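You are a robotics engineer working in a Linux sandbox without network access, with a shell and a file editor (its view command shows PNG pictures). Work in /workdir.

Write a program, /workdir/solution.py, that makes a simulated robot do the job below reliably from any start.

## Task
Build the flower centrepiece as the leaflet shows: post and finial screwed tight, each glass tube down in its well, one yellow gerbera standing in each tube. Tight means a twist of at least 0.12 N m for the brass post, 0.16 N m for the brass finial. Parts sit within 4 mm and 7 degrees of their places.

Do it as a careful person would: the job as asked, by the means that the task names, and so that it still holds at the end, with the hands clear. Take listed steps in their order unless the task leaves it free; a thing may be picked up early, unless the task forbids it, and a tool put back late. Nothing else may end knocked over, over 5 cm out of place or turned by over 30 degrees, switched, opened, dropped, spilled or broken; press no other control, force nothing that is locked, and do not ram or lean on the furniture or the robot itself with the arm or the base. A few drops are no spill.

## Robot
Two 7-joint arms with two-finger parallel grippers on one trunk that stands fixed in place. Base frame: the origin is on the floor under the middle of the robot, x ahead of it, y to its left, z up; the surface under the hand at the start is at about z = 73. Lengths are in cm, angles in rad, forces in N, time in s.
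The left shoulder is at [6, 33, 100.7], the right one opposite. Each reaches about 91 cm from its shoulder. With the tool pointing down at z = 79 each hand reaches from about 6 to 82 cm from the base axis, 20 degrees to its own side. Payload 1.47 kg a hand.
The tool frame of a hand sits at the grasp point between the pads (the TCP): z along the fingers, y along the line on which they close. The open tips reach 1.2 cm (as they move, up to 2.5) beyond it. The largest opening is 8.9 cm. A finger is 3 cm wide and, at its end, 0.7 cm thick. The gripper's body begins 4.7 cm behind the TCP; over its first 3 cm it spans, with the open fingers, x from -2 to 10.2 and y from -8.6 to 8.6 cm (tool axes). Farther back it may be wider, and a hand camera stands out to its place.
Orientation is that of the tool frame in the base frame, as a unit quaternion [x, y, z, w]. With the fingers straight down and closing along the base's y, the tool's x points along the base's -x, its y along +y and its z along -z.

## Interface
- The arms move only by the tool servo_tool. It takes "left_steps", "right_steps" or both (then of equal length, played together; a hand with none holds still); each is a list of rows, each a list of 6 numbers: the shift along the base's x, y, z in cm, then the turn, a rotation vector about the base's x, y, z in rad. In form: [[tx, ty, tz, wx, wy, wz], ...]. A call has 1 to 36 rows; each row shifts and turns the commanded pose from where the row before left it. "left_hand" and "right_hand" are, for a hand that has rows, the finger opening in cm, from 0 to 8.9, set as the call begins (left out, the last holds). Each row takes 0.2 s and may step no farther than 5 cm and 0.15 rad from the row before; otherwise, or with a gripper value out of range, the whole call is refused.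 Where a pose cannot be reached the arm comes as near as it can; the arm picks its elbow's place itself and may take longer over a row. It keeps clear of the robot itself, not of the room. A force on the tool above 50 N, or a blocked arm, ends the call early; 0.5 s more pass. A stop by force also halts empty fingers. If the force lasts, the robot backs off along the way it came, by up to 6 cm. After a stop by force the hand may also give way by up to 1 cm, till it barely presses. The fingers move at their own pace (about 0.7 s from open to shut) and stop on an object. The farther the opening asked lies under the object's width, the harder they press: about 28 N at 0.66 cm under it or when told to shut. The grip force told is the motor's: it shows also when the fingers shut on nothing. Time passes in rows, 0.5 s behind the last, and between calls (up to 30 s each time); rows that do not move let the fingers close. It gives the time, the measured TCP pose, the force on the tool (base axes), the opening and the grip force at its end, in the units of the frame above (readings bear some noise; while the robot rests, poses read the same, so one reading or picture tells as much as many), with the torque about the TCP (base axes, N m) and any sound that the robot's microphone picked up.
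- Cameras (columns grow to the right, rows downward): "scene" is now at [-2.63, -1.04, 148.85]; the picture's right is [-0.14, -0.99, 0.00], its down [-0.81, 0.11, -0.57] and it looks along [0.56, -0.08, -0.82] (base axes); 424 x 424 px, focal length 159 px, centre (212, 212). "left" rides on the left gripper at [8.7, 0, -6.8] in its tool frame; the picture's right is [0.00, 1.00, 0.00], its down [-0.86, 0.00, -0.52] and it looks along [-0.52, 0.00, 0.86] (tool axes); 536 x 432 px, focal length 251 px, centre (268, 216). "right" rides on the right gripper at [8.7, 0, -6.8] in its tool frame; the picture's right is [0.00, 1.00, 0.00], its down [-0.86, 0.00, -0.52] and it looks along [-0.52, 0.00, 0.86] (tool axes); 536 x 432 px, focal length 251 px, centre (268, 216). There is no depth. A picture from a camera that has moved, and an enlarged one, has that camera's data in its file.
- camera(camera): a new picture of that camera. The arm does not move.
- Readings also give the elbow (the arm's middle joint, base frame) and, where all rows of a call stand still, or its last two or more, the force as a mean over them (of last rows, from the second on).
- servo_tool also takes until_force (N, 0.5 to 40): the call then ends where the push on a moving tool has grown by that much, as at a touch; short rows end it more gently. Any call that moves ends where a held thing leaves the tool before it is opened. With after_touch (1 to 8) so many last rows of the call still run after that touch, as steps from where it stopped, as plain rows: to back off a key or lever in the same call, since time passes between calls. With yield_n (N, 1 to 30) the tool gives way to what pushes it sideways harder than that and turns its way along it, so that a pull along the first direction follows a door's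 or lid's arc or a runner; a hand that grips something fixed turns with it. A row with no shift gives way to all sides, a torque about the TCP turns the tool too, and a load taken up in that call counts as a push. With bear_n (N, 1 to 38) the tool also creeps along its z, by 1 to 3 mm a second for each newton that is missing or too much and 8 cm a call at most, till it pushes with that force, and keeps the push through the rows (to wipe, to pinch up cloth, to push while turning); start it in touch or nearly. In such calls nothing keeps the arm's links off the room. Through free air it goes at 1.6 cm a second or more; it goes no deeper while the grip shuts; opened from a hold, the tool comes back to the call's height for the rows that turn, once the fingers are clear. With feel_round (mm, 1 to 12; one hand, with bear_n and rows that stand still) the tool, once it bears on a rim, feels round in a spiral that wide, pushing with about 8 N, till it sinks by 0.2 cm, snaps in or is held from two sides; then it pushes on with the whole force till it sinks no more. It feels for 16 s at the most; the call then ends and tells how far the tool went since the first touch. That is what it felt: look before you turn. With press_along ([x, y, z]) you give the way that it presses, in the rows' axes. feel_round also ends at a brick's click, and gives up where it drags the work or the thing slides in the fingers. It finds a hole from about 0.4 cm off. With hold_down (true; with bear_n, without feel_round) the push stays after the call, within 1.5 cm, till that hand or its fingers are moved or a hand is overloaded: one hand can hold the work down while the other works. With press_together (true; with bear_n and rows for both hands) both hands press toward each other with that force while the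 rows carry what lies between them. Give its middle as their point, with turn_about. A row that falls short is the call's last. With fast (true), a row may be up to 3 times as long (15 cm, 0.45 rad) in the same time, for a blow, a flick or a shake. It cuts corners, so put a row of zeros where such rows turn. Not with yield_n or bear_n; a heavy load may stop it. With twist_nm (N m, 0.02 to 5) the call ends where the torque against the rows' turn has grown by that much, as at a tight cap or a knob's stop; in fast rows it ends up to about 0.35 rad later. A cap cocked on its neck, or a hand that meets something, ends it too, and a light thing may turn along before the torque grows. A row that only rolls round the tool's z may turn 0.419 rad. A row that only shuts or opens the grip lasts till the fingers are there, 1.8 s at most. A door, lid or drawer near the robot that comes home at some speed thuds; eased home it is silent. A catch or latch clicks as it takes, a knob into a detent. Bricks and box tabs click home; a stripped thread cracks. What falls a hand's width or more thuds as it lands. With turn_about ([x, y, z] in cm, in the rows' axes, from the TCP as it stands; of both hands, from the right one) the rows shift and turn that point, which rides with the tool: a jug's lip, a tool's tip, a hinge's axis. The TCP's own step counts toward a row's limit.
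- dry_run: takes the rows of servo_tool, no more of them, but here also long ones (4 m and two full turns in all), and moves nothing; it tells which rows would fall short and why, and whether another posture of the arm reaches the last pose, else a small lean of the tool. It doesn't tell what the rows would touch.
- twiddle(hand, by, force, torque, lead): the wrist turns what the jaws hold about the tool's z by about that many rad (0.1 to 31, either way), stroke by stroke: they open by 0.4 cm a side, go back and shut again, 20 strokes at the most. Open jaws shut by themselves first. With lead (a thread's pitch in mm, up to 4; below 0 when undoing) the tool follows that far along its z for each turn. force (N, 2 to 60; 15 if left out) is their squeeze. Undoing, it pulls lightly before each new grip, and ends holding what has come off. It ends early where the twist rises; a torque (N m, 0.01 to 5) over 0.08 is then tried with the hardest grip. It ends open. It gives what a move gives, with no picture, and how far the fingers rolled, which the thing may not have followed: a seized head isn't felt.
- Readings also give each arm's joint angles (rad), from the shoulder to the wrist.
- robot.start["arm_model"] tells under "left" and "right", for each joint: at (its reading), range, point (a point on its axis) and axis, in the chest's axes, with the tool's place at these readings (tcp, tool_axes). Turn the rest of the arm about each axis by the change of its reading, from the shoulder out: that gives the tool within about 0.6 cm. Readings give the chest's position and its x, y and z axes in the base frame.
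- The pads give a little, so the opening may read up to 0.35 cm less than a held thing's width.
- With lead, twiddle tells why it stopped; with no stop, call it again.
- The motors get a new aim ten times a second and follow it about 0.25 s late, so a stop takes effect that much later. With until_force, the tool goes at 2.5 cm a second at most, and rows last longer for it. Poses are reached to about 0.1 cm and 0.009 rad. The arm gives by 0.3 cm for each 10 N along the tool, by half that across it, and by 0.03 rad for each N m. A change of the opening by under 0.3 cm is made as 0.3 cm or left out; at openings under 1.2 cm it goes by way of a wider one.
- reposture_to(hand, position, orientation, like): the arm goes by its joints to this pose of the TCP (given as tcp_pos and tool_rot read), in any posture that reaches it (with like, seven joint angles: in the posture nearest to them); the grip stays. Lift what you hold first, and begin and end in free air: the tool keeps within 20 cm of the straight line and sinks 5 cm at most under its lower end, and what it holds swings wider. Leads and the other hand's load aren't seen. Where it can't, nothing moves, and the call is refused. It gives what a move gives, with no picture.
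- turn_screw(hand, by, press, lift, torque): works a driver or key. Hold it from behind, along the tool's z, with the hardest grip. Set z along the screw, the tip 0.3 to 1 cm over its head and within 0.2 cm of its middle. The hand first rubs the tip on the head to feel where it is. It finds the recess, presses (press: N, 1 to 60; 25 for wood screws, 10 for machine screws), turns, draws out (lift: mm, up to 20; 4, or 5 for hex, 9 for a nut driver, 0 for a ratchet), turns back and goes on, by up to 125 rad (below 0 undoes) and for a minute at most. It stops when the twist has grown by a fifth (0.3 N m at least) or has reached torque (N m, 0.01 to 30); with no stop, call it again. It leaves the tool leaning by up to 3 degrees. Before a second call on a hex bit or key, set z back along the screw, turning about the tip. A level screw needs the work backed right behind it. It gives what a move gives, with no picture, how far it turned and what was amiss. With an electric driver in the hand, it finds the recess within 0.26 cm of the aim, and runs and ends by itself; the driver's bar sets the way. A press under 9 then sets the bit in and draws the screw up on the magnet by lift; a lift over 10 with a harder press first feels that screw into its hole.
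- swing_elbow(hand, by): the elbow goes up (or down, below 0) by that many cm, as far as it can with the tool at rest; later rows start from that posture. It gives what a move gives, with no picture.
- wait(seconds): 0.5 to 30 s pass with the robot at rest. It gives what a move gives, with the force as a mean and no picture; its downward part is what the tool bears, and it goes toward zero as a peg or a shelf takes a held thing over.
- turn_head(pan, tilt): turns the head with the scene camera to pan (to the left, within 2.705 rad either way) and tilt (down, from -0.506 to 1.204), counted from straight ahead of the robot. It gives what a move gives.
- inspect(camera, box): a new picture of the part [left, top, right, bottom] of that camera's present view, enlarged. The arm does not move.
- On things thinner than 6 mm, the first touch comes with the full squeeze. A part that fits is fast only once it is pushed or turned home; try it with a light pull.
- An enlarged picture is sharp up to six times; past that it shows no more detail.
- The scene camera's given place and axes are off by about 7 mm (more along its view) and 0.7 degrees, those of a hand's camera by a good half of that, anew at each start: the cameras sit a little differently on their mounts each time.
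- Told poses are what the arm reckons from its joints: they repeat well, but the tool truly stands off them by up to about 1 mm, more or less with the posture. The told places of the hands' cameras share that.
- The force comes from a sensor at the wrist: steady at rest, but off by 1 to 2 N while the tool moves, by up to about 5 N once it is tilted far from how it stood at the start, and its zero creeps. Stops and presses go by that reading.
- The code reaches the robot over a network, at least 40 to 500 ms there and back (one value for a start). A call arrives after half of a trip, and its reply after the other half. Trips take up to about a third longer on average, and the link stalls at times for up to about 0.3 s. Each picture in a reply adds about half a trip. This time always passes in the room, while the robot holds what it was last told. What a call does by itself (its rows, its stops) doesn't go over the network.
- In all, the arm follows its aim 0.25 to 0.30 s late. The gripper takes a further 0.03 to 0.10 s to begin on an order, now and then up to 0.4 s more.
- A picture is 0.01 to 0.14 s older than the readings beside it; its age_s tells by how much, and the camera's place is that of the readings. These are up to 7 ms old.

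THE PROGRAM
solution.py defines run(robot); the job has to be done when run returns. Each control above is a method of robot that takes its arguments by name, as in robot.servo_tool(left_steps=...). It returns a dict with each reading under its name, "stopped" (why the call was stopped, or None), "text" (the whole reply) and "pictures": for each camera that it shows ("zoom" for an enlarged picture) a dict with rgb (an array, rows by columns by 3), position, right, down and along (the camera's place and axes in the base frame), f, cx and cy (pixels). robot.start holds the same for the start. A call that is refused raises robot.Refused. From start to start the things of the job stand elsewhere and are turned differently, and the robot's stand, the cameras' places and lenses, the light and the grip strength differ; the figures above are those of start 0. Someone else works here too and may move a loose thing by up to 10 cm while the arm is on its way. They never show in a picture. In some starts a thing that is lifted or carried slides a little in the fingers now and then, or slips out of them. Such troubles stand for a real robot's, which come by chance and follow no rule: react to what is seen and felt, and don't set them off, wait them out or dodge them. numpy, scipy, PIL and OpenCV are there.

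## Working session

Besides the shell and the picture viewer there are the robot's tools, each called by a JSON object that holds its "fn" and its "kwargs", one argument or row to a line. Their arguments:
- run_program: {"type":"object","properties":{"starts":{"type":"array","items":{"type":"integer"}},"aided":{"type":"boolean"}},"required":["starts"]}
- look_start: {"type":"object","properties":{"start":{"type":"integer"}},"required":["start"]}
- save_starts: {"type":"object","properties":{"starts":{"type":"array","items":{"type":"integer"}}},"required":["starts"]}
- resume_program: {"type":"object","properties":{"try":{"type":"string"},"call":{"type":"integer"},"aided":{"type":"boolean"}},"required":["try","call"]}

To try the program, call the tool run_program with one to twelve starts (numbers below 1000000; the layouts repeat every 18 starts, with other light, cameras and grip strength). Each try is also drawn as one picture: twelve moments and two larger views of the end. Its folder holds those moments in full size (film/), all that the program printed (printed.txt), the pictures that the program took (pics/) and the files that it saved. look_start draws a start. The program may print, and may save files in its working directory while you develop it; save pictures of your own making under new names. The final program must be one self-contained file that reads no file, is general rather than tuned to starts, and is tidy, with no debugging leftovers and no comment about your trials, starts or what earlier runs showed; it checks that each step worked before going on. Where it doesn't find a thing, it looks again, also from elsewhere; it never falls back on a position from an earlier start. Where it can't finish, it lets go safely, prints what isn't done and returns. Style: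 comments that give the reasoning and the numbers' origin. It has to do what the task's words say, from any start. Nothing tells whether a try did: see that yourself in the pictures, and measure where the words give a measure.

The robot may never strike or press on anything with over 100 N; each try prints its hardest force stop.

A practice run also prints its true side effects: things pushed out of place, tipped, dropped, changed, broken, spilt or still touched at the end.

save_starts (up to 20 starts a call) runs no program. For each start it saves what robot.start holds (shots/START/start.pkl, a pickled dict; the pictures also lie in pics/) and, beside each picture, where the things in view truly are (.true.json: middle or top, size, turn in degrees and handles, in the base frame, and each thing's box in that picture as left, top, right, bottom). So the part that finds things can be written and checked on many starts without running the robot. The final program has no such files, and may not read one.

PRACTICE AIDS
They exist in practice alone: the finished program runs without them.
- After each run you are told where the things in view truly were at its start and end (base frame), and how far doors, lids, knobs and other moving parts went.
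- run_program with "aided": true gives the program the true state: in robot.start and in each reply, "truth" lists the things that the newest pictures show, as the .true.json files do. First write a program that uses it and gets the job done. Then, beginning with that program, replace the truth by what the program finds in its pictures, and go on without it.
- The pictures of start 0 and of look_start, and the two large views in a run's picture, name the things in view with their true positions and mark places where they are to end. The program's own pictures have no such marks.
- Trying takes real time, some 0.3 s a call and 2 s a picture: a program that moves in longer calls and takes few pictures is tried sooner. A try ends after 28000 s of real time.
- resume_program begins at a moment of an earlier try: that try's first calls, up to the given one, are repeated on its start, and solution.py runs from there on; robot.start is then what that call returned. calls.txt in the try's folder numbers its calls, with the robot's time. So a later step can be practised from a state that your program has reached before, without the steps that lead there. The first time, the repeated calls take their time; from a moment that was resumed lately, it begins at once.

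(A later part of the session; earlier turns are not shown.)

```bash
cd /workdir && cat src/p5*.py
```

```text
SEARCH_LOW, SEARCH_HIGH = (20.0, -75.0), (92.0, 50.0)  # the top that the hands can reach


def round_edges(plan, views, z, radius):
    """Per cell: how well the pictures show an edge running round it at this height and radius."""
    votes, seen = sum(np.array(ring_votes(plan, *edges(plan, view, z, 0.3), radius, 0.15)) for view in views)
    return votes / (seen + 0.5)


def find_foot(views, ring_z=FOOT_TOP, ring_r=WELL_R):
    """The foot: a big round edge with five small ones inside, its wells or the holder's rings."""
    plan = Plan(SEARCH_LOW, SEARCH_HIGH, 0.2)
    five, angle = five_fold(plan, round_edges(plan, views, ring_z, ring_r))
    # The foot scores 0.3 to 0.6 here, and nothing else above 0.2.
    for cell in plan.peaks(np.minimum(round_edges(plan, views, FOOT_TOP, FOOT_R), 2 * five), 0.2, FOOT_R):
        return Foot(plan.point(cell, TABLE), angle[cell])
    return None


def find_holder(views, foot):
    """The holder as five dark rings: flat on the table, or else each at a height of its own."""
    plan = Plan(SEARCH_LOW, SEARCH_HIGH, 0.2)
    for levels in (np.array([TABLE]), np.arange(TABLE, POST_TOP + 3.0, 0.6)):
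        votes = np.array([round_edges(plan, views, z + RING_HEIGHT / 2, RING_OUT) for z in levels])
        # A tilt draws the rings closer together in the plan.
        five, angle = five_fold(plan, ndimage.maximum_filter(votes.max(0), 1 if len(levels) == 1 else 3))
        for cell in plan.peaks(five, 0.25, 2.0)[:5]:  # on the table it scores 0.5 to 0.6, and nothing else above 0.2
            holder = Holder(plan.point(cell, TABLE), angle[cell])
            rings = holder.rings(0.0) - holder.base
            near = ndimage.maximum_filter(votes, (1, 3, 3))[(slice(None), *plan.index(holder.rings(0.0)))]
            weights = near.max(0).clip(0.01)[:, None] ** 2
            slope_x, slope_y, z = np.linalg.lstsq(np.c_[rings[:, :2], np.ones(5)] * weights,
                                                  levels[near.argmax(0), None] * weights, rcond=None)[0][:, 0]
            holder = Holder(at_height(holder.base, z), holder.angle, np.array([-slope_x, -slope_y, 1.0]))
            holder, shares = refine(holder, best_views(views, holder.base), stereo=len(levels) > 1)
            note("holder", holder.base.round(2), holder.axis.round(2), five[cell].round(2), shares.round(2))
            wells = apart(holder.base, foot.base) < 1.0 and holder.base[2] < FOOT_TOP + 0.5
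            if np.median(shares) > 0.5 and not wells:
                return holder
    return None


def find_standing_tubes(views):
    """Likely tubes with their scores, best first: dark rings that line up at the height of a rim."""
    plan = Plan(SEARCH_LOW, SEARCH_HIGH, 0.1)
    score = np.zeros(plan.x.shape)
    for z in (TABLE + TUBE_LENGTH, TABLE + TUBE_LENGTH + 0.5):  # on the table, or in the wooden stand
        total = weight = 0
        for view in views:
            votes, seen = ring_votes(plan, *dark_lines(plan, view, z), (TUBE_R + TUBE_BORE_R) / 2, 0.1)
            # A rim is dark only from above.  The root lets no single picture carry the vote.
            steep = np.clip((view.steepness(plan.x, plan.y, z) - 0.72) / 0.2, 0, 1)
            total, weight = total + steep * np.sqrt(np.maximum(votes * seen, 0)), weight + steep * seen
        score = np.maximum(score, (total / (weight + 0.35)) ** 2)
    return [(Tube(plan.point(cell, TABLE)), score[cell]) for cell in plan.peaks(score, 0.2, 2 * TUBE_R - 0.2)]


def find_lying_tubes(views, table):
    """Likely lying tubes, best first: two faint parallel edges, between which the glass greys the table's blue."""
    plan = Plan(SEARCH_LOW, SEARCH_HIGH, 0.15)
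    field = redness = weight = 0
    for view in views:
        one, seen = edges(plan, view, TABLE + TUBE_R, 0.1)
        steep = np.clip(view.steepness(plan.x, plan.y, TABLE) - 0.7, 0, 1) * seen
        red = np.clip(view.lay(view.tones(), plan, TABLE + TUBE_R)[..., 0], -0.3, 0.1)
        field, redness, weight = field + one * steep, redness + np.nan_to_num(red) * steep, weight + steep
    field, redness = field / (weight + 0.1), redness / (weight + 1e-6)
    clear = redness < table[0] / 4
    x, y = plan.offsets(TUBE_LENGTH / 2 + 1.0)
    score, angle = np.zeros(plan.x.shape), np.zeros(plan.x.shape)
    for turn in np.arange(0.0, 180.0, 6.0):
        cos, sin = heading(turn)[:2]
        along, across = x * cos + y * sin, y * cos - x * sin

        def strip(image, side, width, ends=(-TUBE_LENGTH / 2, TUBE_LENGTH / 2)):
            kernel = (np.abs(across - side) < width / 2) & (along > min(ends)) & (along < max(ends))
            return correlate(image, kernel / kernel.sum())

        lengthwise = -(field * np.exp(-2j * np.radians(turn))).real
        votes = np.array([strip(lengthwise, side, 0.6, (0.0, end))
                          for side in (-1.15, 1.15) for end in (-TUBE_LENGTH / 2, TUBE_LENGTH / 2)])
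        votes = (votes.min(0) + votes.mean(0)) / 2 * (votes.min(0) > 0.03) * strip(clear, 0.0, 2.0) ** 3
        inside, beside = (np.minimum(strip(redness, -side, 0.8), strip(redness, side, 0.8)) for side in (0.5, 2.2))
        votes *= np.clip((inside - beside) / 0.02, 0.2, 1.0)
        angle[votes > score] = turn
        score = np.maximum(score, votes)
    return [(Tube(plan.point(cell, TABLE + TUBE_R) - TUBE_LENGTH / 2 * heading(angle[cell]), heading(angle[cell])),
             score[cell]) for cell in plan.peaks(score, 0.12, 4.0)]


def gloom(tube, view):
    """How much darker than the table a lying tube looks behind its top end, seen from beyond that end.

    Behind the open end the glass is clear, under 0.15; behind the closed end it is dark, over 0.35.
    """
    brightness, side = view.tones()[..., 2].copy(), np.cross(UP, tube.axis)
    middles = np.linspace(tube.at(TUBE_LENGTH - 3.5), tube.at(TUBE_LENGTH - 1.5), 10)[:, None]
    inside, beside = (view.read(brightness, middles + np.array(offsets)[:, None] * side)
                      for offsets in (np.linspace(-1.0, 1.0, 21), (-1.9, -1.7, 1.7, 1.9)))
    return np.nanmedian(beside) - np.nanpercentile(inside, 25)


class Volume:
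    """The space over the table, with the colours that the survey's pictures give each voxel.

    A voxel that all pictures show as gold or green lies in a thing of that
    colour; one through which some picture shows the table is empty.
    """

    def __init__(self, views, table):
        self.plan = Plan(SEARCH_LOW, SEARCH_HIGH, 0.3)
        self.levels = np.arange(TABLE + 0.2, TABLE + 13.0, 0.4)
        counts = np.zeros((len(self.levels), *self.plan.x.shape, 4), np.float32)
        for view in views:
            tones = view.tones()
            bare = (np.linalg.norm(tones[..., :2] - table[:2], axis=-1) < 0.085) & (tones[..., 2] > table[2] - 0.9)
            masks = np.dstack([is_gold(tones), is_green(tones), bare, np.isfinite(tones[..., 0])]).astype(np.float32)
            for count, z in zip(counts, self.levels):
                count += np.nan_to_num(view.lay(masks, self.plan, z))
        gold, green, self.bare, self.seen = np.moveaxis(counts, -1, 0)
        self.gold = (gold > 0.7 * self.seen) & (self.seen > 1.5)
        self.green = (green > 0.55 * self.seen) & (self.seen > 1.5)

    def points(self, mask):
        level, row, column = np.nonzero(mask)
        return np.c_[self.plan.x[row, column], self.plan.y[row, column], self.levels[level]]

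    def blobs(self, mask, least):
        """The points of each lump that has enough voxels."""
        labels, count = ndimage.label(ndimage.binary_dilation(mask), np.ones((3, 3, 3)))
        points = self.points(mask)
        lumps = (points[labels[mask] == label] for label in range(1, count + 1))
        return [lump for lump in lumps if len(lump) >= least]

    def ground(self, things):
        """Maps of the bare table and of the height of all that is not one of these things."""
        plan = self.plan
        bare = self.bare[0] > 0.9
        heights = np.cumprod(self.bare < 0.9, axis=0).sum(0) * 0.4
        heights[heights > 12.5] = 27.0  # taller than the volume: as tall as a leaflet

        # The table reaches as far as its colour does.  What hides its far part is a leaflet,
        # which leans back by 36 degrees.
        body = ndimage.binary_opening(bare, np.ones((5, 5)))
        labels, _ = ndimage.label(body)
        body = labels == np.bincount(labels[body]).argmax()
        across = body.sum(0) * plan.cell > 8.0
        near = np.percentile(np.where(body, plan.x, np.inf).min(0)[across], 20)
        on_table = (plan.x > near + 0.6) & ndimage.binary_erosion(across, iterations=3)[None]
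        far = np.where(body, plan.x, -np.inf).max(0)
        heights = np.where(plan.x > far, np.minimum((plan.x - far) * 1.4, 27.0), heights) * on_table
        for thing in things:
            footprint = np.ones(plan.x.shape, bool)
            points = thing.surface()
            footprint[plan.index(points[points[:, 2] < thing.lowest() + 2.2])] = False
            under = ndimage.distance_transform_edt(footprint) * plan.cell < 1.0
            heights[under] = np.minimum(heights[under], max(thing.lowest() - TABLE - 0.5, 0.0))
        return bare & on_table, ndimage.grey_opening(heights, (3, 3))


def principal(points):
    """The middle of a lump, its long direction, and its extent along that."""
    centre = points.mean(0)
    direction = np.linalg.svd(points - centre, full_matrices=False)[2][0]
    along = (points - centre) @ direction
    return centre + direction * (along.max() + along.min()) / 2, direction, float(np.ptp(along))


def along_line(points, origin, direction, width):
    """Which of the points lie near a line, and how far along it they are."""
    along = (points - origin) @ direction
    return np.linalg.norm(points - origin - along[:, None] * direction, axis=1) < width, along


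def fullest_stretch(points, origin, direction, width):
    """Which of the points lie near a line, on that stretch of a stem's length where the most do."""
    near, along = along_line(points, origin, direction, width)
    starts = np.sort(along[near])
    start = starts[np.argmax(np.searchsorted(starts, starts + STEM_LENGTH) - np.arange(len(starts)))] if near.any() else 0.0
    return near & (along > start - 0.2) & (along < start + STEM_LENGTH + 0.2)


def straight_runs(points, least):
    """The straight runs among the points, fullest first.  They may cross each other, and have gaps."""
    chance = np.random.default_rng(0)
    while len(points) >= least:
        ones, others = chance.choice(points, (2, 4000))
        span = np.linalg.norm(others - ones, axis=1)
        tried = np.nonzero((span > 3.0) & (span < STEM_LENGTH))[0][:400]
        near = max((fullest_stretch(points, ones[k], unit(others[k] - ones[k]), 0.6) for k in tried), key=np.sum, default=0)
        if np.sum(near) < least:
            return
        near |= fullest_stretch(points, *principal(points[near])[:2], 0.9)
        yield points[near]
        points = points[~near]


def find_flowers(views, volume, foot):
    """The loose flowers: straight green runs that point at a gold lump, the head."""
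    fits, gold = [], volume.points(volume.gold)
    for run in itertools.islice(straight_runs(volume.points(volume.green), 30), 20):
        centre, direction, length = principal(run)
        for axis in (direction, -direction):  # another flower's head may lie at the stem's other end
            near, along = along_line(gold, centre, axis, 2.0)
            petals = along[near & (along > length / 2 - 2.0) & (along < HEAD_AT + 2.0 - length / 2)]
            if length > 6.0 and len(petals) >= 15:
                guess = Flower(centre + (np.median(petals) - HEAD_AT) * axis, axis)
                fits.append(refine(guess, best_views(views, centre), (1.0, 0.6, 0.3, 0.15), stereo=True))
    flowers = []
    for flower, shares in sorted(fits, key=lambda fitted: -fitted[1].sum()):
        # Where few pictures show a stem, its green is drawn out along their rays, and a poor double fits beside it.
        double = any(np.median(KDTree(one.stem()[:, :2]).query(flower.stem()[:, :2])[0]) < (0.5 if shares[0] > 0.8 else 2.2)
                     for one in flowers)
        if shares[0] > 0.45 and not double:
            flowers.append(flower)
    return [flower for flower in flowers
            if flower.axis[2] < 0.97 or min(apart(flower.at(8.0), well) for well in foot.wells(0.0)) > TUBE_R]


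def has_flower(tube, views):
    """Whether a head shows over a tube: a dark heart amid petals, yellow or bleached by glare."""
    top = tube.at(TUBE_FLOOR + FLOWER_LENGTH - 0.3)
    plan = Plan(top - 5.0, top + 5.0, 0.1)
    radii = np.hypot(*plan.offsets(2.3))
    ring, heart = (radii > 1.0) & (radii < 2.3), radii < 0.4
    scores = []
    for view in best_views(views, top, 3):
        redness, yellowness, brightness = np.moveaxis(view.lay(view.tones(), plan, top[2]), -1, 0)
        glare = view.lay(view.rgb[..., 0].astype(np.float32), plan, top[2]) > 235
        petals = correlate(((yellowness > 0.4) | glare) & (redness > -0.15), ring / ring.sum())
        contrast = correlate(np.nan_to_num(brightness, nan=4.0), ring / ring.sum() - heart / heart.sum())
        brown = correlate(redness + yellowness > 0.25, heart / heart.sum())  # unlike the black holder
        # A stem that leans as far as its tube allows has its head 1.9 cm off the middle.
        scores.append((petals * brown * np.clip(contrast / 0.3, 0, 1))[np.hypot(plan.x - top[0], plan.y - top[1]) < 2.3].max())
    note("head", np.round(scores, 2))
    return bool(scores) and np.median(scores) > 0.65  # a head scores over 0.9, an empty tube under 0.4


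def finial_attitudes(spot):
    """The ways a finial can rest: upright, on its head, on its band, or on the band's edge and one of its ends."""
    axes = [heading(way) * np.cos(rise) + UP * np.sin(rise)
            for rise in np.radians([0.0, 21.0, -44.0]) for way in np.arange(0.0, 360.0, 30.0)]
    return [Finial.resting(spot, axis) for axis in [UP, -UP] + axes]


def best_fit(guesses, views):
    """The one of these guesses that the pictures bear out best, refined, and its share of matched outline."""
    best = (guesses[0], 0.0)
    for guess in guesses:
        thing, shares = refine(guess, views)
        best = max(best, (thing, shares.mean()), key=lambda fitted: fitted[1])
        if best[1] > 0.9:
            break
    return best


def find_brass(views, volume, flowers, foot):
    """The loose post and finial, each as the gold lump and attitude that fits it best."""
    best = {}
    for lump in volume.blobs(volume.gold, 60):
        centre, direction, length = principal(lump * [1, 1, 0])
        taken = [foot.base] + [flower.at(HEAD_AT) for flower in flowers]
        if length > 10.0 or lump[:, 2].min() > TABLE + 3.5 or any(apart(centre, point) < 1.2 for point in taken):
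            continue
        floor = FOOT_TOP if apart(centre, foot.base) < FOOT_R else TABLE
        spot = at_height(lump.mean(0), floor)
        if length > 4.2:
            guesses = [Post(spot + POST_R * UP - way * POST_BODY / 2, way) for way in (direction, -direction)]
        else:
            guesses = [Post(spot)] + finial_attitudes(spot)[:14]
        thing, share = best_fit(guesses, best_views(views, spot))
        if share > best.get(thing.name, (0.45, None))[0]:
            best[thing.name] = (share, thing)
    return {name: thing for name, (_, thing) in best.items()}
```

```bash
cd /workdir && cat src/p6*.py
```

```text
# A grip: the point at a height on the thing's axis lies at a depth past the TCP, and by the offset toward the
# camera.  The turn is the hand's yaw, counted from the axis if the thing lies.  The fingers come down at the opening.
Grip = collections.namedtuple("Grip", "height depth turn lean roll opening offset", defaults=[0.0])

MARGIN = 0.35  # the least room that the hand keeps; close looks place things to about 0.1 cm
AMPLE = 1.5  # more room than this is no gain


def opening_for(part):
    return 2 * part.radius + 2.0


def grip_pose(thing, grip):
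    if thing.upright:
        axes = tilting(thing.axis) @ tool_axes(grip.turn, grip.lean)
    else:
        roll = Rotation.from_rotvec(np.radians(grip.roll) * thing.axis).as_matrix()
        axes = roll @ tool_axes(grip.turn + bearing(thing.axis), grip.lean)
    return pose_of(thing.at(grip.height) - axes @ [grip.offset, 0.0, grip.depth], axes)


def hand_room(pose, gap, obstacles):
    """How far the hand stays from the obstacles, and all but its finger tips from the table."""
    local = (obstacles - pose[:3]) @ tool_axes(*pose[3:])
    boxes = hand_boxes(gap)
    low, high = boxes[:, 0::2], boxes[:, 1::2]
    local = local[((local > low.min(0) - AMPLE) & (local < high.max(0) + AMPLE)).all(1)][:, None]
    room = np.linalg.norm(np.maximum(np.maximum(low - local, local - high), 0), axis=-1).min(initial=AMPLE)
    above = hand_corners(pose, gap)[:, 2] - TABLE
    return min(room, above[32:].min()) if above.min() > 0.05 else 0.0


class Load:
    """A thing as it sits in the fingers, which centre it between them."""

    def __init__(self, thing, pose, grip):
        axes = tool_axes(*pose[3:])
        self.thing, self.taken_at, self.grip = thing, pose, grip
        self.base = (thing.base - pose[:3]) @ axes * [1, 0, 1]
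        self.axis = unit(thing.axis @ axes * [1, 0, 1])
        self.points = (thing.surface() - pose[:3]) @ axes
        if isinstance(thing, Holder):
            self.spoke = (thing.rings(0.0)[0] - thing.base) @ axes

    def surface(self, pose):
        return pose[:3] + self.points @ tool_axes(*pose[3:]).T

    def at(self, pose):
        """The thing where it is with the hand at this pose."""
        axes = tool_axes(*pose[3:])
        if isinstance(self.thing, Holder):
            axis = axes @ self.axis
            return Holder(pose[:3] + axes @ self.base, bearing(axes @ self.spoke @ tilting(axis)), axis)
        return type(self.thing)(pose[:3] + axes @ self.base, axes @ self.axis)

    def standing(self, base, yaw):
        """The pose of the hand at which the thing stands upright on this point."""
        lean = np.degrees(np.arctan2(self.axis[0], -self.axis[2]))
        return pose_at(base - tool_axes(yaw, lean) @ self.base, wrap(yaw), lean)

    def lying(self, laid):
        """The pose of the hand, its closing line level, at which the thing lies like this one."""
        side = np.sign(self.axis[0])  # whether its top end points toward the camera
        yaw = bearing(side * laid.axis)
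        lean = np.degrees(np.arctan(self.axis[2] / self.axis[0]) + side * np.arcsin(laid.axis[2]))
        return pose_at(laid.base - tool_axes(yaw, lean) @ self.base, yaw, lean)


class Scene:
    """What stands where, and how a hand gets about in it."""

    def __init__(self):
        self.foot = None
        self.loose = []  # the parts that lie about
        self.stacked = 0  # how many of post, holder and finial are on the foot
        self.fast = 0  # how many of them are screwed or clamped tight
        self.tubes, self.flowers = set(), set()  # the wells that hold one
        self.clutter = np.zeros((0, 3))  # points on everything else
        self.bare = np.zeros((0, 3))  # points on the bare table

    def of_kind(self, kind):
        return [thing for thing in self.loose if isinstance(thing, kind)]

    def built(self):
        """The centrepiece as far as it is built."""
        foot = self.foot
        if foot is None:
            return []
        stack = [Post(at_height(foot.base, FOOT_TOP)), self.stacked > 1 and foot.holder(),
                 Finial(at_height(foot.base, HUB_TOP))]
        return ([foot] + stack[:self.stacked] + [foot.tube(index) for index in self.tubes]
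                + [foot.flower(index) for index in self.flowers])

    def obstacles(self, without=()):
        things = [thing for thing in self.loose + self.built() if thing not in without]
        return np.concatenate([self.clutter] + [thing.surface() for thing in things])

    def ceiling(self):
        """The height above which neither a part nor the centrepiece is in the way."""
        return 2.0 + (WELL_BOTTOM + TUBE_FLOOR + FLOWER_LENGTH if self.flowers else HUB_TOP + FINIAL_HEIGHT)

    def way(self, arm, goal, gap, obstacles, load=None, start=None):
        """A way to a pose: straight up, across above everything, and straight down.

        start is a pose with its joints, if not the present ones.  Returns the
        three waypoints and the joints at the last, or None if there is no way.
        """
        start, joints = start or (arm.pose, arm.joints)
        tree = KDTree(obstacles) if len(obstacles) else None
        turn = wrap(goal[3] - start[3])
        for turn in (turn, turn - np.copysign(360.0, turn)):  # the short way round may run the wrist to its stop
            goal = np.r_[goal[:3], start[3] + turn, goal[4:]]
            sweep = [start] + between(start, goal, np.inf, 30.0)
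            hang = max(pose[2] - hand_corners(pose, gap)[:, 2].min() for pose in sweep)
            if load:
                hang = max([hang] + [pose[2] - load.surface(pose)[:, 2].min() for pose in sweep])
            for level in self.ceiling() + hang + np.array([0.0, 12.0]):
                up, over = (shifted(pose, max(level - pose[2], 0.0) * UP) for pose in (start, goal))
                across, down = between(up, over, 2.5, 4.0), between(over, goal, 2.0)
                track = arm.chain.follow(joints, between(start, up, 2.5) + across + down)
                if track is None:
                    break
                if any(hand_room(pose, gap, obstacles) < MARGIN for pose in down):
                    return None
                links = np.concatenate([arm.chain.links(joints) for joints in track[::2] + track[-1:]])
                if links[:, 2].min() < TABLE + LINK_R + 1.0 or (tree and tree.query(links)[0].min() < LINK_R + 1.0):
                    break
                if all(hand_room(pose, gap, obstacles) > 1.0
                       and not (load and tree and tree.query(load.surface(pose))[0].min() < 1.0) for pose in across):
                    return [up, over, goal], track[-1]
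        return None

    def ways(self, arm, goals, gap, obstacles, load=None, start=None, tries=20):
        """The ways to those of the (cost, pose, label) goals that have one, roomiest and cheapest first."""
        rooms = [hand_room(pose, gap, obstacles) for _, pose, _ in goals]
        ranked = sorted((cost - rooms[index] + 3.0 * sum(alike(pose, other) for other in arm.shunned), index)
                        for index, (cost, pose, _) in enumerate(goals) if rooms[index] > MARGIN)
        for _, index in ranked[:tries]:
            _, pose, label = goals[index]
            way = self.way(arm, pose, gap, obstacles, load, start)
            if way:
                yield way[0], way[1], label

    def choose_grip(self, arm, thing, grips, places, obstacles):
        """The best of the (cost, grip) pairs with which the thing can be taken and brought to one of its places."""
        opening = opening_for(thing)
        goals = [(cost, grip_pose(thing, grip), grip) for cost, grip in grips]
        for way, joints, grip in self.ways(arm, goals, opening, obstacles, tries=60):
            load = Load(thing, way[-1], grip)
            if next(self.ways(arm, places(load), opening, obstacles, load, (way[-1], joints)), None):
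                return grip
        return None

    def way_out(self, arm, obstacles):
        """The poses, mostly none, by which a load that fell under the centrepiece's overhang gets out before it rises."""
        tree, points = KDTree(np.concatenate([part.surface() for part in self.built()])), arm.load.surface(arm.pose)

        def brushes(rise, aside):
            path = np.r_[np.linspace(0.5 * UP, rise * UP, 10), np.linspace(rise * UP, rise * UP + aside, 25),
                         aside + np.arange(rise, 20.0, 0.5)[:, None] * UP]
            return (tree.query(points + path[:, None], distance_upper_bound=0.5)[0] < 0.5).sum()

        if not brushes(1.0, 0.0 * UP):
            return []
        ways = [(rise, far * heading(way)) for far in (2.0, 4.0, 8.0, 12.0) for way in np.arange(0.0, 360.0, 30.0)
                for rise in (0.5, 2.0, 5.0)] + [(5.0, 0.0 * UP)]
        for rise, aside in sorted(ways, key=lambda way: brushes(*way) + np.linalg.norm(way[1]) - way[0]):
            up, out = shifted(arm.pose, rise * UP), shifted(arm.pose, rise * UP + aside)
            path = between(arm.pose, up, 1.0) + between(up, out, 1.0) + between(out, shifted(out, 15.0 * UP), 2.5)
            if arm.chain.follow(arm.joints, path) and all(hand_room(pose, arm.gap, obstacles) > MARGIN for pose in path):
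                return [up, out]
        return []

    def spots(self, arms, without, least):
        """(Cost, point) pairs of bare places with at least this much room: open and handy ones are cheap."""
        room = KDTree(self.obstacles([without])[:, :2]).query(self.bare[:, :2])[0]
        cost = np.where(room > least, 0.15 * np.maximum(10.0 - room, 0), np.inf)
        for arm in arms:  # a hand works best 35 to 55 cm from its shoulder
            reach = np.linalg.norm(self.bare[:, :2] - arm.shoulder[:2], axis=1)
            cost += 0.06 * np.maximum(np.abs(reach - 45.0) - 10.0, 0)
        cost += 0.005 * np.linalg.norm(self.bare - without.middle, axis=1)
        spots = []
        while np.isfinite(cost.min(initial=np.inf)) and len(spots) < 12:
            spots.append((cost.min(), self.bare[cost.argmin()]))
            cost[np.linalg.norm(self.bare - spots[-1][1], axis=1) < 4.0] = np.inf
        return spots


def low_grip(thing, height, turn, lean, offset=0.0, clear=0.25):
    """A grip on a fallen thing, as deep as leaves the tips' lower edge just clear of what it lies on."""
    cos, sin = np.cos(np.radians(lean)), np.sin(np.radians(lean))
    room = thing.at(height)[2] - thing.lowest() - clear - 1.6 * abs(sin) - offset * sin
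    return Grip(height, 2.45 - room / cos, turn, lean, 0.0, opening_for(thing), offset)


def fallen_finial_grips(finial, to_stand):
    """Grips on its band with a corner of the pads, from which the hand can turn it upright, or else level."""
    rise = (90.0 if to_stand else 0.0) - np.degrees(np.arcsin(finial.axis[2]))
    on_its_head = finial.axis[2] < -0.9
    grips = []
    for turn in np.arange(0.0, 360.0, 30.0) if on_its_head else (0.0, 180.0):
        for lean in np.arange(-35.0, 66.0, 5.0):
            # Near the table the camera bounds the lean one way, and the wrist the other.
            ends = [lean + rise, lean - rise] if on_its_head else [lean + rise * np.cos(np.radians(turn))]
            offset = -0.55 if lean > 0 else 0.7 if on_its_head else 0.15
            grips += [(max(abs(lean - 10), abs(end - 10)) / 40, low_grip(finial, FINIAL_BAND, turn, lean, offset))
                      for end in ends if -38.0 < end < 63.0]
    return grips


def stem_grips(flower, to_stand):
    """Grips on a flower's stem: for planting it, or else any that gets hold of it.  Tilts are toward its head."""
    rise, grips = np.degrees(np.arcsin(flower.axis[2])), []
    if to_stand:
        # The stem is best held above the part that goes into the tube.  The more the hand leans over the
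        # head, the lower it must hold the stem to clear the petals, and the farther the flower has to slide.
        holds = [(0.0, 11.9, 18.0), (0.1, 12.1, 9.0), (0.2, 12.3, 0.0), (1.0, 11.0, 27.0), (1.4, 10.0, 34.0)]
        holds += [(cost, height, tilt) for cost, height in ((1.5, 10.0), (2.0, 8.5)) for tilt in (0.0, 9.0, 18.0, 27.0)]
        rolls = (0.0, -12.0, 12.0, -22.0, 22.0)
    else:
        holds = [(abs(height - 11.0) / 8 + abs(tilt) / 60, height, tilt) for height in (11.0, 8.5, 6.0, 4.0, 2.5)
                 for tilt in (-65.0, -50.0, -35.0, -20.0, 0.0, 15.0, 30.0) if height + tilt / 15 < 12.5]
        rolls = (0.0, -22.0, 22.0, -45.0, 45.0, -90.0, 90.0)
    for (cost, height, tilt), turn, roll in itertools.product(holds, (0.0, 180.0), rolls):
        lean = tilt - rise if turn else rise - tilt
        grip = Grip(height, 1.6, turn, lean, roll, opening_for(flower))
        if not to_stand and flower.at(height)[2] < TABLE + 2.0 and abs(lean) < 70.0:
            # Close to the table, only the lower corner of the pads gets round the stem.
            grip = low_grip(flower, height, turn, lean, -np.clip(lean / 20, -1.0, 1.0))._replace(roll=roll)
        lean, roll = grip_pose(flower, grip)[4:]
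        # Turned about, the hand plants with its camera and its wrist underneath, which need the height of a good tilt.
        if -45.0 < lean < 85.0 and abs(roll) < 46.0 and not (to_stand and turn and tilt < 18.0):
            grips.append((cost + abs(roll) / 30 + turn / 400, grip))
    return grips


def grips_for(thing, to_stand=False):
    """The (cost, grip) pairs that suit a thing as it stands or lies."""
    opening = opening_for(thing)
    if isinstance(thing, Flower):
        return stem_grips(thing, to_stand)
    if thing.upright:
        # The finger tips end a little above what lies round the part once it is in its place.
        tips = {"post": 3.0, "holder": RING_HEIGHT + 0.2, "finial": 1.1, "tube": TUBE_LENGTH - 2.4}[thing.name]
        leans = (0.0, 6.0) if isinstance(thing, Holder) else (0.0, 10.0, 20.0, 30.0)
        return [(abs(turn) / 400 + lean / 25, Grip(tips + 1.6 * np.sin(np.radians(lean)), 2.45, turn, lean, 0.0, opening))
                for turn in np.arange(-165.0, 166.0, 15.0) for lean in leans]
    if isinstance(thing, Finial):
        return fallen_finial_grips(thing, to_stand)
    if to_stand:
        # The hand leans over the top end, so that it leans as far the other way once the thing stands.
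        heights = (3.0, 2.2) if isinstance(thing, Post) else (6.5, 5.0)
        choices = [(cost + index / 5, height, turn, lean) for index, height in enumerate(heights)
                   for cost, turn, lean in ((0.0, 180.0, 45.0), (0.1, 180.0, 55.0), (0.2, 180.0, 35.0), (0.5, 180.0, 65.0),
                                            (0.5, 0.0, -35.0), (0.6, 0.0, -25.0), (0.8, 0.0, -15.0))]
    else:
        middle = POST_BODY / 2 if isinstance(thing, Post) else thing.length / 2
        choices = [(abs(lean) / 60 + abs(shift) / 5, middle + shift + np.cos(np.radians(turn)) * lean / 30, turn, lean)
                   for turn in (0.0, 180.0) for lean in (0.0, 15.0, -15.0, 30.0, 45.0) for shift in (0.0, -1.2, 1.2)]
    return [(cost + extra, low_grip(thing, *choice, clear=clear))
            for cost, *choice in choices for extra, clear in ((0.0, 0.25), (2.0, 0.55))]
```

```bash
cd /workdir && cat src/p7*.py
```

```text
HOME = {"left": (40.0, 39.6, 108.0), "right": (40.0, -39.6, 108.0)}  # high over the table's two ends
# Points round the head's mast, well out from it: the servo stops an elbow 10 cm from its middle.
MAST = np.concatenate([circle(np.array([-10.0, 0.0, z]), 8.0, count=16) for z in np.arange(TABLE, 150.0, 3.0)])
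HOME_JOINTS = [0.0, -0.5, 0.0, 1.9, 0.0, 1.2, 0.0]  # elbow up, every joint far from its stops
SURVEY_X = (36.0, 53.0, 70.0)
SURVEY_Y = {"right": (-52.0, -33.0, -14.0), "left": (43.0, 24.0, 5.0)}
SURVEY_HEIGHT = 39.0  # keeps the finger tips above the leaflet


class Worker:
    """The two arms in the scene: getting about, looking, taking and setting down."""

    def __init__(self, robot):
        self.robot, self.scene = robot, Scene()
        self.left, self.right = Arm(robot, "left"), Arm(robot, "right")
        self.calibrated = False
        self.table = None  # its tones
        self.surveys = 0

    def home(self, arm):
        """Bring a hand high over its end of the table, with the arm in its best posture."""
        goal = arm.unwrapped(pose_at(HOME[arm.side], 0.0))
        if apart(arm.pose, goal) < 0.5 and arm.pose[2] > goal[2] - 0.5:
            return
        # A move by the joints sags and swings wide, so it may only begin high up: right above the hand
        # where its reach and the other arm allow that, else part of the way home.
        above = shifted(arm.pose, max(goal[2] - arm.pose[2], 0.0) * UP)
        highs = [(5.0 * share, above + share * (goal - above), None) for share in (0.0, 0.15, 0.3, 0.6, 1.0)]
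        for pose in next(self.scene.ways(arm, highs, arm.gap, self.obstacles(arm), arm.load), [[]])[0]:
            if not alike(pose, arm.pose, 0.05) and arm.move(pose):
                break
        for _, pose, _ in highs:  # where no way was foreseen, or it was cut short, feel for one
            if arm.tcp[2] < goal[2] - 4.0:
                note("feel home", pose.round(0))
                arm.rebase()
                arm.move(pose, until_force=8.0)
        arm.rebase()
        if arm.tcp[2] < goal[2] - 4.0:
            raise Setback(f"the {arm.side} hand does not get clear")
        try:
            arm.reposture(goal, HOME_JOINTS)
        except self.robot.Refused:  # by its joints the hand would stray too far: bring it there straight first
            arm.move(arm.unwrapped(goal))
            arm.rebase()
            with contextlib.suppress(self.robot.Refused):
                arm.reposture(goal, HOME_JOINTS)

    def obstacles(self, arm, without=()):
        other = self.left if arm is self.right else self.right
        return np.concatenate([self.scene.obstacles(without), other.surface(), MAST])

    def travel(self, arm, goals, opening=None, without=(), legs=3):
        """Go to the best of the (cost, pose, label) goals, or with two legs to above it; returns its pose and label."""
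        gap = arm.load.grip.opening if arm.load else opening or arm.gap
        for _ in range(2):
            for way, _, label in self.scene.ways(arm, goals, gap, self.obstacles(arm, without), arm.load):
                arm.goal = way[-1]
                for leg, pose in enumerate(way[:legs]):
                    if not alike(pose, arm.pose, 0.05):
                        arm.go(pose, step=3.0 if arm.load else 4.0, opening=opening if leg else None)
                return way[-1], label
            self.home(arm)  # its posture may be what stands in the way
        raise NoWay(f"the {arm.side} hand finds no clear way")

    def look(self, arm, target, radius, leans=(CAMERA_TILT,), yaws=None):
        """An enlarged picture of a point, by default from above, and with nothing in the line of sight if that can be."""
        if yaws is None:
            yaws, leans = bearing(target - arm.shoulder) + np.array([0.0, -35.0, 35.0, -70.0, 70.0]), (*leans, 42.0)
        others, goals = self.scene.obstacles(), []
        tree = KDTree(others[np.linalg.norm(others - target, axis=1) > 4.0])
        for (rank, lean), yaw, back in itertools.product(enumerate(leans), yaws, (0.0, 6.0)):
            distance = max(22.0, 2.9 * radius) + back
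            ray = target - np.arange(4.0, distance)[:, None] * (tool_axes(yaw, lean) @ CAMERA_AXES[2])
            cost = rank + abs(wrap(yaw - yaws[0], 180.0)) / 90 + back / 5 + 0.9 * (tree.query(ray)[0].min() < 1.3)
            goals.append((cost, viewpoint(target, distance, yaw, lean), None))
        self.travel(arm, goals, OPEN)
        return arm.photo(target, radius)

    def watch(self):
        """Put the right camera where it sees the left hand's work from the side."""
        target = at_height(self.scene.foot.base, TUBE_TOP + 8.0)
        goals = [(abs(yaw + 125) / 40 + abs(lean + 20) / 30, viewpoint(target, 34.0, yaw, lean), None)
                 for yaw in (-125.0, -110.0, -140.0, -95.0) for lean in (-20.0, -10.0, 0.0)]
        if not any(alike(pose, self.right.pose) for _, pose, _ in goals):
            self.home(self.left)
            self.travel(self.right, goals, OPEN)

    def overview(self, arm):
        """Pictures of this hand's half of the table.  Each new survey takes them from other places."""
        shift = [0.0, -5.0, 4.0][self.surveys % 3]
        views = []
        for column, y in enumerate(SURVEY_Y[arm.side]):
            for x in SURVEY_X[::(-1) ** column]:
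                pose = viewpoint(np.array([x - abs(shift) / 2, y + shift, TABLE]), SURVEY_HEIGHT, 0.0)
                if arm.chain.follow(arm.joints, between(arm.pose, pose, 3.0)):
                    arm.go(pose, opening=OPEN)
                    views.append(arm.photo())
        self.home(arm)
        return views

    def calibrate(self, arm, views, viewpoints, foot_known):
        """Find how the camera sits on its mount: it must show the same foot from every side."""
        foot = self.scene.foot
        top = at_height(foot.base, FOOT_TOP)
        views = [view for view in views if view.arm is arm and view.steepness(*top) > 0.8 and view.shows(top)]
        for distance, yaw, lean in viewpoints:
            with contextlib.suppress(Setback):  # not every place is within reach
                self.travel(arm, [(0.0, viewpoint(top, distance, yaw, lean), None)], OPEN)
                views.append(arm.photo(top, FOOT_R + 1.5))
        self.home(arm)
        # The mount is off by about 0.4 cm and 0.4 degrees.
        spread = np.r_[np.array(foot.freedom()) * (0.02 if foot_known else 1.0), [0.6] * 3, [0.012] * 3]
        values, shares = fit(views, lambda trial: foot.varied(trial).shape(), np.zeros(len(spread)), spread,
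                             (1.6, 0.8, 0.4, 0.2, 0.15), calibrate=True)
        note("calibrate", arm.side, len(views), values.round(3), shares.mean(1).round(2))
        if len(views) < 2 or shares.mean(1).min() < 0.3:
            arm.mount = np.zeros(6)
            raise Setback(f"the {arm.side} camera's pictures of the foot do not agree")
        self.scene.foot = foot.varied(values)
        marble = np.nanmedian(np.concatenate([view.read(view.smooth() - QUIET, circle(top, 3.2)) for view in views]), axis=0)
        arm.white = (arm.white * marble / marble.mean()).astype(np.float32)

    def survey(self):
        """Look over the whole table and note where everything is."""
        scene = self.scene
        views = self.overview(self.right) + self.overview(self.left)
        self.surveys += 1
        if self.calibrated:
            self.follow_foot(views)
        else:
            # Till they are calibrated, the two cameras may disagree by over a centimetre.
            scene.foot = (find_foot([view for view in views if view.arm is self.right])
                          or find_foot([view for view in views if view.arm is self.left]))
            if scene.foot is None:
                raise Setback("the foot is not to be seen")
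            self.calibrate(self.right, views, ((40, 0, 31), (26, 0, 31), (27, 80, 0), (27, -80, 0), (27, 0, 0)), False)
            toward = bearing(scene.foot.base - self.left.shoulder)
            self.calibrate(self.left, views, ((38, toward, 40), (27, toward, 40), (28, toward + 30, 55), (26, toward - 40, 45),
                                              (27, toward, 15)), True)
            self.calibrated = True
            ring = circle(scene.foot.base, FOOT_R + 2.5)
            self.table = np.nanmedian(np.concatenate([view.read(view.tones(), ring) for view in best_views(views, scene.foot.base)]), axis=0)

        volume = Volume(views, self.table)
        flowers = find_flowers(views, volume, scene.foot)
        brass = find_brass(views, volume, flowers, scene.foot)
        holder = find_holder(views, scene.foot) if scene.fast < 3 else None
        if holder and apart(holder.base, scene.foot.base) < 0.5 and abs(holder.base[2] - POST_TOP) < 0.4:
            scene.stacked, scene.foot.twist = max(scene.stacked, 2), wrap(holder.angle - scene.foot.angle, 72.0)
            holder = None
        parts = [brass.get("post"), holder, brass.get("finial")]
        # A part that lies about has come off the stack.
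        scene.stacked = next((index for index in range(scene.fast, scene.stacked) if parts[index]), scene.stacked)
        if scene.stacked < 2:
            scene.foot.twist = None
        scene.loose = flowers + [thing for thing in parts[scene.stacked:] if thing]
        if scene.fast == 3:
            self.see_wells(views)
        standing = [tube for tube, _ in find_standing_tubes(views) if self.is_free(tube)]
        missing = 5 - len(scene.tubes)
        self.map_clutter(volume, standing[:missing])
        for tube in standing[:missing + 2]:
            if len(scene.of_kind(Tube)) < missing:
                self.confirm(tube)
        if len(scene.of_kind(Tube)) < missing:
            for tube in [tube for tube, _ in find_lying_tubes(views, self.table) if self.is_free(tube)][:missing + 2]:
                if len(scene.of_kind(Tube)) < missing:
                    self.confirm(tube)
        self.map_clutter(volume)
        note("survey", [(thing.name, thing.middle.round(1), thing.upright) for thing in scene.loose])

    def follow_foot(self, views):
        """Find the foot again in a survey's pictures, keeping the wells' numbers."""
        foot = self.scene.foot
        found = find_foot(views) if self.scene.stacked < 2 else find_foot(views, POST_TOP + RING_HEIGHT, RING_OUT)
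        if found:  # flowers may hide too much of it
            foot = Foot(found.base, foot.angle + wrap(found.angle - foot.angle, 72.0), foot.twist)
        self.scene.foot = refine(foot, best_views(views, foot.base))[0]

    def see_wells(self, views):
        """Find which tubes hold a flower, and whether a well that was thought empty holds a tube."""
        scene = self.scene
        scene.flowers = {well for well in scene.tubes if has_flower(scene.foot.tube(well), views)}
        for well in set(range(5)) - scene.tubes:
            # Only from the side does a tube's rim stand clear of the holder's ring.
            scene.tubes.add(well)
            self.see_tube(well, self.look(self.right, *scene.foot.tube(well).sight(), leans=(0.0, 60.0)))

    def see_tube(self, well, view):
        """Check that a tube is down in this well.  One that stands too high counts as loose, to be put in anew."""
        place = self.scene.foot.tube(well)
        tube, shares = refine(place, [view])
        note("tube in well", well, (tube.at(TUBE_LENGTH) - place.at(TUBE_LENGTH)).round(2), shares.round(2))
        seen = shares.mean() > 0.55  # a tube matches by 0.7 and more, an empty ring by less than 0.5
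        if not seen or tube.base[2] > WELL_BOTTOM + 0.45:
            self.scene.tubes.remove(well)
            if seen:
                self.scene.loose.append(tube)

    def is_free(self, tube):
        """Whether no known thing takes up the place of this supposed tube."""
        points = np.concatenate([thing.surface() for thing in self.scene.loose + self.scene.built()])
        inside = np.linspace(tube.at(1.0), tube.at(TUBE_LENGTH - 1.0), 9)
        if tube.upright:  # from above, the holder's rings and the wells look much like a tube's rim
            return (apart(tube.base, self.scene.foot.base) > FOOT_R
                    and KDTree(points[:, :2]).query(tube.base[:2])[0] > 1.0
                    and all(apart(tube.base, ring) > RING_OUT for holder in self.scene.of_kind(Holder) for ring in holder.rings(0.0)))
        return KDTree(points).query(inside)[0].min() > 0.9

    def confirm(self, tube):
        """Take a supposed tube into the scene if close looks bear it out."""
        arm = self.left if tube.middle[1] > 15.0 else self.right
        try:
            view = self.look(arm, *tube.sight())
        except Setback:
            return
        # The survey tells little of where along its axis a lying tube is.
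        slides = (0.0,) if tube.upright else (0.0, -1.0, 1.0, -2.0, 2.0)
        tube, share = best_fit([Tube(tube.at(slide), tube.axis) for slide in slides], [view])
        note("confirm", tube.base.round(2), tube.upright, round(share, 2))
        if tube.upright:
            if share > 0.65:  # a tube's rim matches by 0.8 and more, a socket of the stand by 0.5 at most
                self.scene.loose.append(tube)
        elif share > 0.4:  # a lying tube's sides match by 0.55 and more, the table's edge by 0.5 at most
            ends = [tube, tube.end_for_end()]
            glooms = [self.see_end(arm, one) for one in ends]
            note("ends", tube.middle.round(1), tube.axis.round(2), glooms)
            if np.ptp(glooms) > 0.1 and (max(glooms) > 0.3 or share > 0.65):
                self.scene.loose.append(ends[int(np.argmin(glooms))])

    def see_end(self, arm, tube):
        """The gloom behind a lying tube's top end; midway between open and closed if the camera does not get there."""
        yaws = bearing(tube.axis) + np.array([0.0, -20.0, 20.0])
        for yaws, leans in ((yaws, (-12.0, -2.0)), (yaws + 180.0, (72.0,))):
            with contextlib.suppress(Setback):
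                return gloom(tube, self.look(arm, tube.at(TUBE_LENGTH - 1.0), 3.5, leans, yaws))
        return 0.25

    def examine(self, finial):
        """Find from above and from the side which way up the finial is."""
        views = [self.look(self.right, *finial.sight(), leans) for leans in ((CAMERA_TILT,), (0.0, 60.0))]
        found, share = best_fit(finial_attitudes(at_height(finial.middle, finial.lowest())), views)
        note("examine", found.middle.round(2), found.axis.round(2), round(share, 2))
        if share < 0.5:
            raise Setback("the finial is not where it was")
        self.scene.loose[self.scene.loose.index(finial)] = found

    def map_clutter(self, volume, others=()):
        scene, plan = self.scene, volume.plan
        bare, heights = volume.ground(scene.loose + scene.built() + list(others))
        heights = ndimage.maximum_filter(heights, 2)
        points = np.dstack([plan.x, plan.y, TABLE + heights])[::3, ::3]
        scene.clutter = points[heights[::3, ::3] > 0]
        inner = ndimage.distance_transform_edt(ndimage.binary_closing(bare, iterations=2)) * plan.cell
        scene.bare = points[(inner[::3, ::3] > 3.5) & (heights[::3, ::3] == 0)]

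    def see(self, thing, views):
        """Bring the scene up to date with the newest of these pictures of a loose thing."""
        found = refine(thing, views, (0.8, 0.4, 0.2, 0.12), stereo=thing.propped and len(views) > 1)[0]
        shares = refine(found, views[-1:], (0.15,))[1]
        note("see", thing.name, found.base.round(2), found.axis.round(3), getattr(found, "angle", ""), shares.round(2))
        if max(shares[0], shares.mean()) < 0.35:  # the fingers may hide all but a part of its main outline
            views[-1].arm.shunned.append(views[-1].arm.goal)
            raise Setback(f"the {thing.name} is not where it was")
        self.scene.loose[self.scene.loose.index(thing)] = found
        return found

    def see_foot(self, arm, view=None):
        foot = self.scene.foot
        view = view or arm.photo(at_height(foot.base, FOOT_TOP + 2.0), FOOT_R + 2.5)
        found, shares = refine(foot, [view], (0.8, 0.4, 0.2, 0.12))
        note("foot", found.base.round(2), round(found.angle, 1), found.twist, shares.round(2))
        if np.sort(shares)[-4:].mean() < 0.4:  # the hand's load and the tubes hide many of the edges
            raise Setback("the foot is not where it was")
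        self.scene.foot = found
        return view

    def take(self, arm, thing, places, to_stand=False):
        """Take a thing so that it can be brought to one of its places.  Returns False if no grip allows that."""
        scene = self.scene
        if not grips_for(thing, to_stand):
            return False
        target, radius = thing.sight()
        try:
            views = [self.look(arm, target, radius, (CAMERA_TILT,) if thing.upright else (13.0, CAMERA_TILT))]
        except NoWay:
            return False
        thing = self.see(thing, views)
        for _ in range(2):
            grip = scene.choose_grip(arm, thing, grips_for(thing, to_stand), places, self.obstacles(arm, [thing]))
            if grip:
                break
            self.home(arm)
        else:
            return False
        note("grip", thing.name, np.round(grip, 2))

        # Look once more from just above it: it may have been moved while the hand came.
        pose, _ = self.travel(arm, [(0.0, grip_pose(thing, grip), None)], grip.opening, [thing], legs=2)
        rise = max(4.0, thing.surface()[:, 2].max() + 1.5 - hand_corners(pose, grip.opening)[:, 2].min())
        arm.go(shifted(pose, rise * UP), opening=grip.opening)
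        thing = self.see(thing, views + [arm.photo(target, radius)])
        pose = arm.unwrapped(grip_pose(thing, grip))
        arm.go(shifted(pose, (rise - 1.0) * UP))
        arm.go(shifted(pose, 0.8 * UP), until_force=6.0)
        arm.settle()
        arm.go(pose, step=0.4, until_force=6.0)
        gap = arm.grip(0.0)
        note("gripped", gap, arm.tcp - pose[:3], arm.force)
        if not -0.45 < gap - 2 * thing.radius < 0.2:
            arm.grip(grip.opening)
            raise Setback(f"the fingers did not close on the {thing.name}")
        scene.loose.remove(thing)
        arm.load = Load(thing, arm.measured(), grip)
        for pose in scene.way_out(arm, self.obstacles(arm)):
            note("way out", (pose - arm.pose).round(1))
            arm.go(pose, step=1.0, until_force=8.0)
        return True

    def let_go(self, arm):
        opening, arm.load = arm.load.grip.opening, None
        arm.grip(opening)

    def set_down(self, arm, goals):
        """Lower the load on the table at the best of these goals, till it touches."""
        pose, _ = self.travel(arm, goals, legs=2)
        arm.go(shifted(pose, 3.0 * UP))
        touched = arm.move(shifted(pose, -1.5 * UP), step=0.4, until_force=3.0)
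        note("set down", arm.tcp - pose[:3], arm.force)
        arm.check_load()
        if not touched and arm.tcp[2] - pose[2] > 0.3:
            arm.give_up("it fell short")
        thing = arm.load.at(pose)
        self.let_go(arm)
        self.scene.loose.append(thing)
        arm.rise(6.0)

    def standing_places(self, arm, load):
        return [(cost + abs(yaw) / 300, load.standing(spot, yaw), None)
                for cost, spot in self.scene.spots([arm], load.thing, 4.0) for yaw in np.arange(-160.0, 161.0, 20.0)]

    def resting_places(self, arm, load):
        """Poses that put the load on a bare spot just as it stood or lay when it was taken."""
        middle = at_height(load.thing.middle, load.thing.lowest())
        return [(cost, shifted(load.taken_at, spot - middle), None) for cost, spot in self.scene.spots([arm], load.thing, 8.0)]

    def shift(self, arm, thing, places, to_stand=False):
        """Move a thing to another place on the table; returns False if it can't be taken."""
        if not self.take(arm, thing, places, to_stand):
            return False
        self.set_down(arm, places(arm.load))
        return True

    def stand(self, arm, thing):
        """Stand a thing upright on an open spot."""
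        return self.shift(arm, thing, lambda load: self.standing_places(arm, load), not thing.upright)

    def lay_open(self, arm, thing, taker, places):
        """Lay a thing where the taker's hand has the room to take it and bring it upright to one of its places."""
        scene = self.scene
        self.home(self.left)
        self.home(self.right)
        obstacles = self.obstacles(taker, [thing])
        near_things, near_bare = KDTree(obstacles), KDTree(scene.bare[:, :2])

        def suits(laid):
            points = laid.surface()
            if near_things.query(points)[0].min() < 1.5 or near_bare.query(points[:, :2])[0].max() > 3.5:
                return False
            grips = [(cost, grip) for cost, grip in grips_for(laid, True)
                     if hand_room(grip_pose(laid, grip), grip.opening, obstacles) > 2 * MARGIN]
            return grips and scene.choose_grip(taker, laid, grips, places, obstacles)

        spots = scene.spots([arm, taker], thing, 4.0)
        choices = ((cost, spot, bearing(taker.shoulder - spot) + turn) for turn in (-70, 70, -35, 35, 0, -110, 110, -150, 150)
                   for cost, spot in spots)
        # A round thing rolls a little when it is let go, so the choice has to hold to either side.
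        choices = [(cost, thing.lying(spot, way)) for cost, spot, way in itertools.islice(
            (one for one in choices if all(suits(thing.lying(one[1], one[2] + off)) for off in (-10.0, 10.0))), 16)]
        note("lay open", arm.side, [(laid.middle.round(0), round(bearing(laid.axis))) for _, laid in choices])
        return bool(choices) and self.shift(arm, thing, lambda load: [(cost, load.lying(laid), None) for cost, laid in choices])

    def in_order(self, kind):
        """The loose things of a kind, those nearest the foot first: they would be the most in the way later."""
        foot = self.scene.foot
        things = self.scene.of_kind(kind)
        if not things:
            raise Setback(f"no loose {kind.name} is to be seen")
        if kind is Flower:  # of a heap the topmost comes first; else the room beyond the head counts, which the camera needs
            return sorted(things, key=lambda flower: (sum(flower.lies_under(other) for other in things),
                                                      apart(flower.at(HEAD_AT + 5.0), foot.base)))
        return sorted(things, key=lambda thing: (not thing.upright, apart(thing.base, foot.base)))

    def make_ready(self, arm, index, places):
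        """Do one thing that helps to take this loose part: stand it up, lay it open, or move a tube out of the way."""
        loose = self.scene.loose  # a close look replaces the part in this list

        def on_the_spot(load):
            return [(0.0, load.standing(at_height(load.thing.middle, TABLE), yaw), None) for yaw in range(0, 360, 30)]

        if isinstance(loose[index], Flower):
            if any(self.lay_open(helper, loose[index], arm, places) for helper in (self.left, self.right)):
                return True
        elif not loose[index].upright:
            if self.stand(arm, loose[index]) or any(self.lay_open(helper, loose[index], arm, on_the_spot)
                                                    for helper in (self.right, self.left)):
                return True
        middle = loose[index].middle
        near = [tube for tube in self.scene.of_kind(Tube) if tube.upright and 0.0 < apart(tube.base, middle) < 14.0]
        return any(self.stand(arm, tube) for tube in sorted(near, key=lambda tube: apart(tube.base, middle)))

    def fetch(self, arm, kind, places):
        """Take a part for one of its places, first making it ready for that if need be."""
        for _ in range(8):
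            if kind is Finial:
                self.examine(self.in_order(kind)[0])
            if kind is Flower:
                self.watch()
            order = [self.scene.loose.index(thing) for thing in self.in_order(kind)]
            for index in order:
                thing = self.scene.loose[index]
                if (thing.upright or kind is Flower) and self.take(arm, thing, places, kind is Flower):
                    return
                if kind is Flower and self.make_ready(arm, index, places):  # each planted one leaves less room
                    break
            else:
                if kind is Flower or not any(self.make_ready(arm, index, places) for index in reversed(order)):
                    break
        raise Setback(f"there is no room to take the {kind.name}")
```

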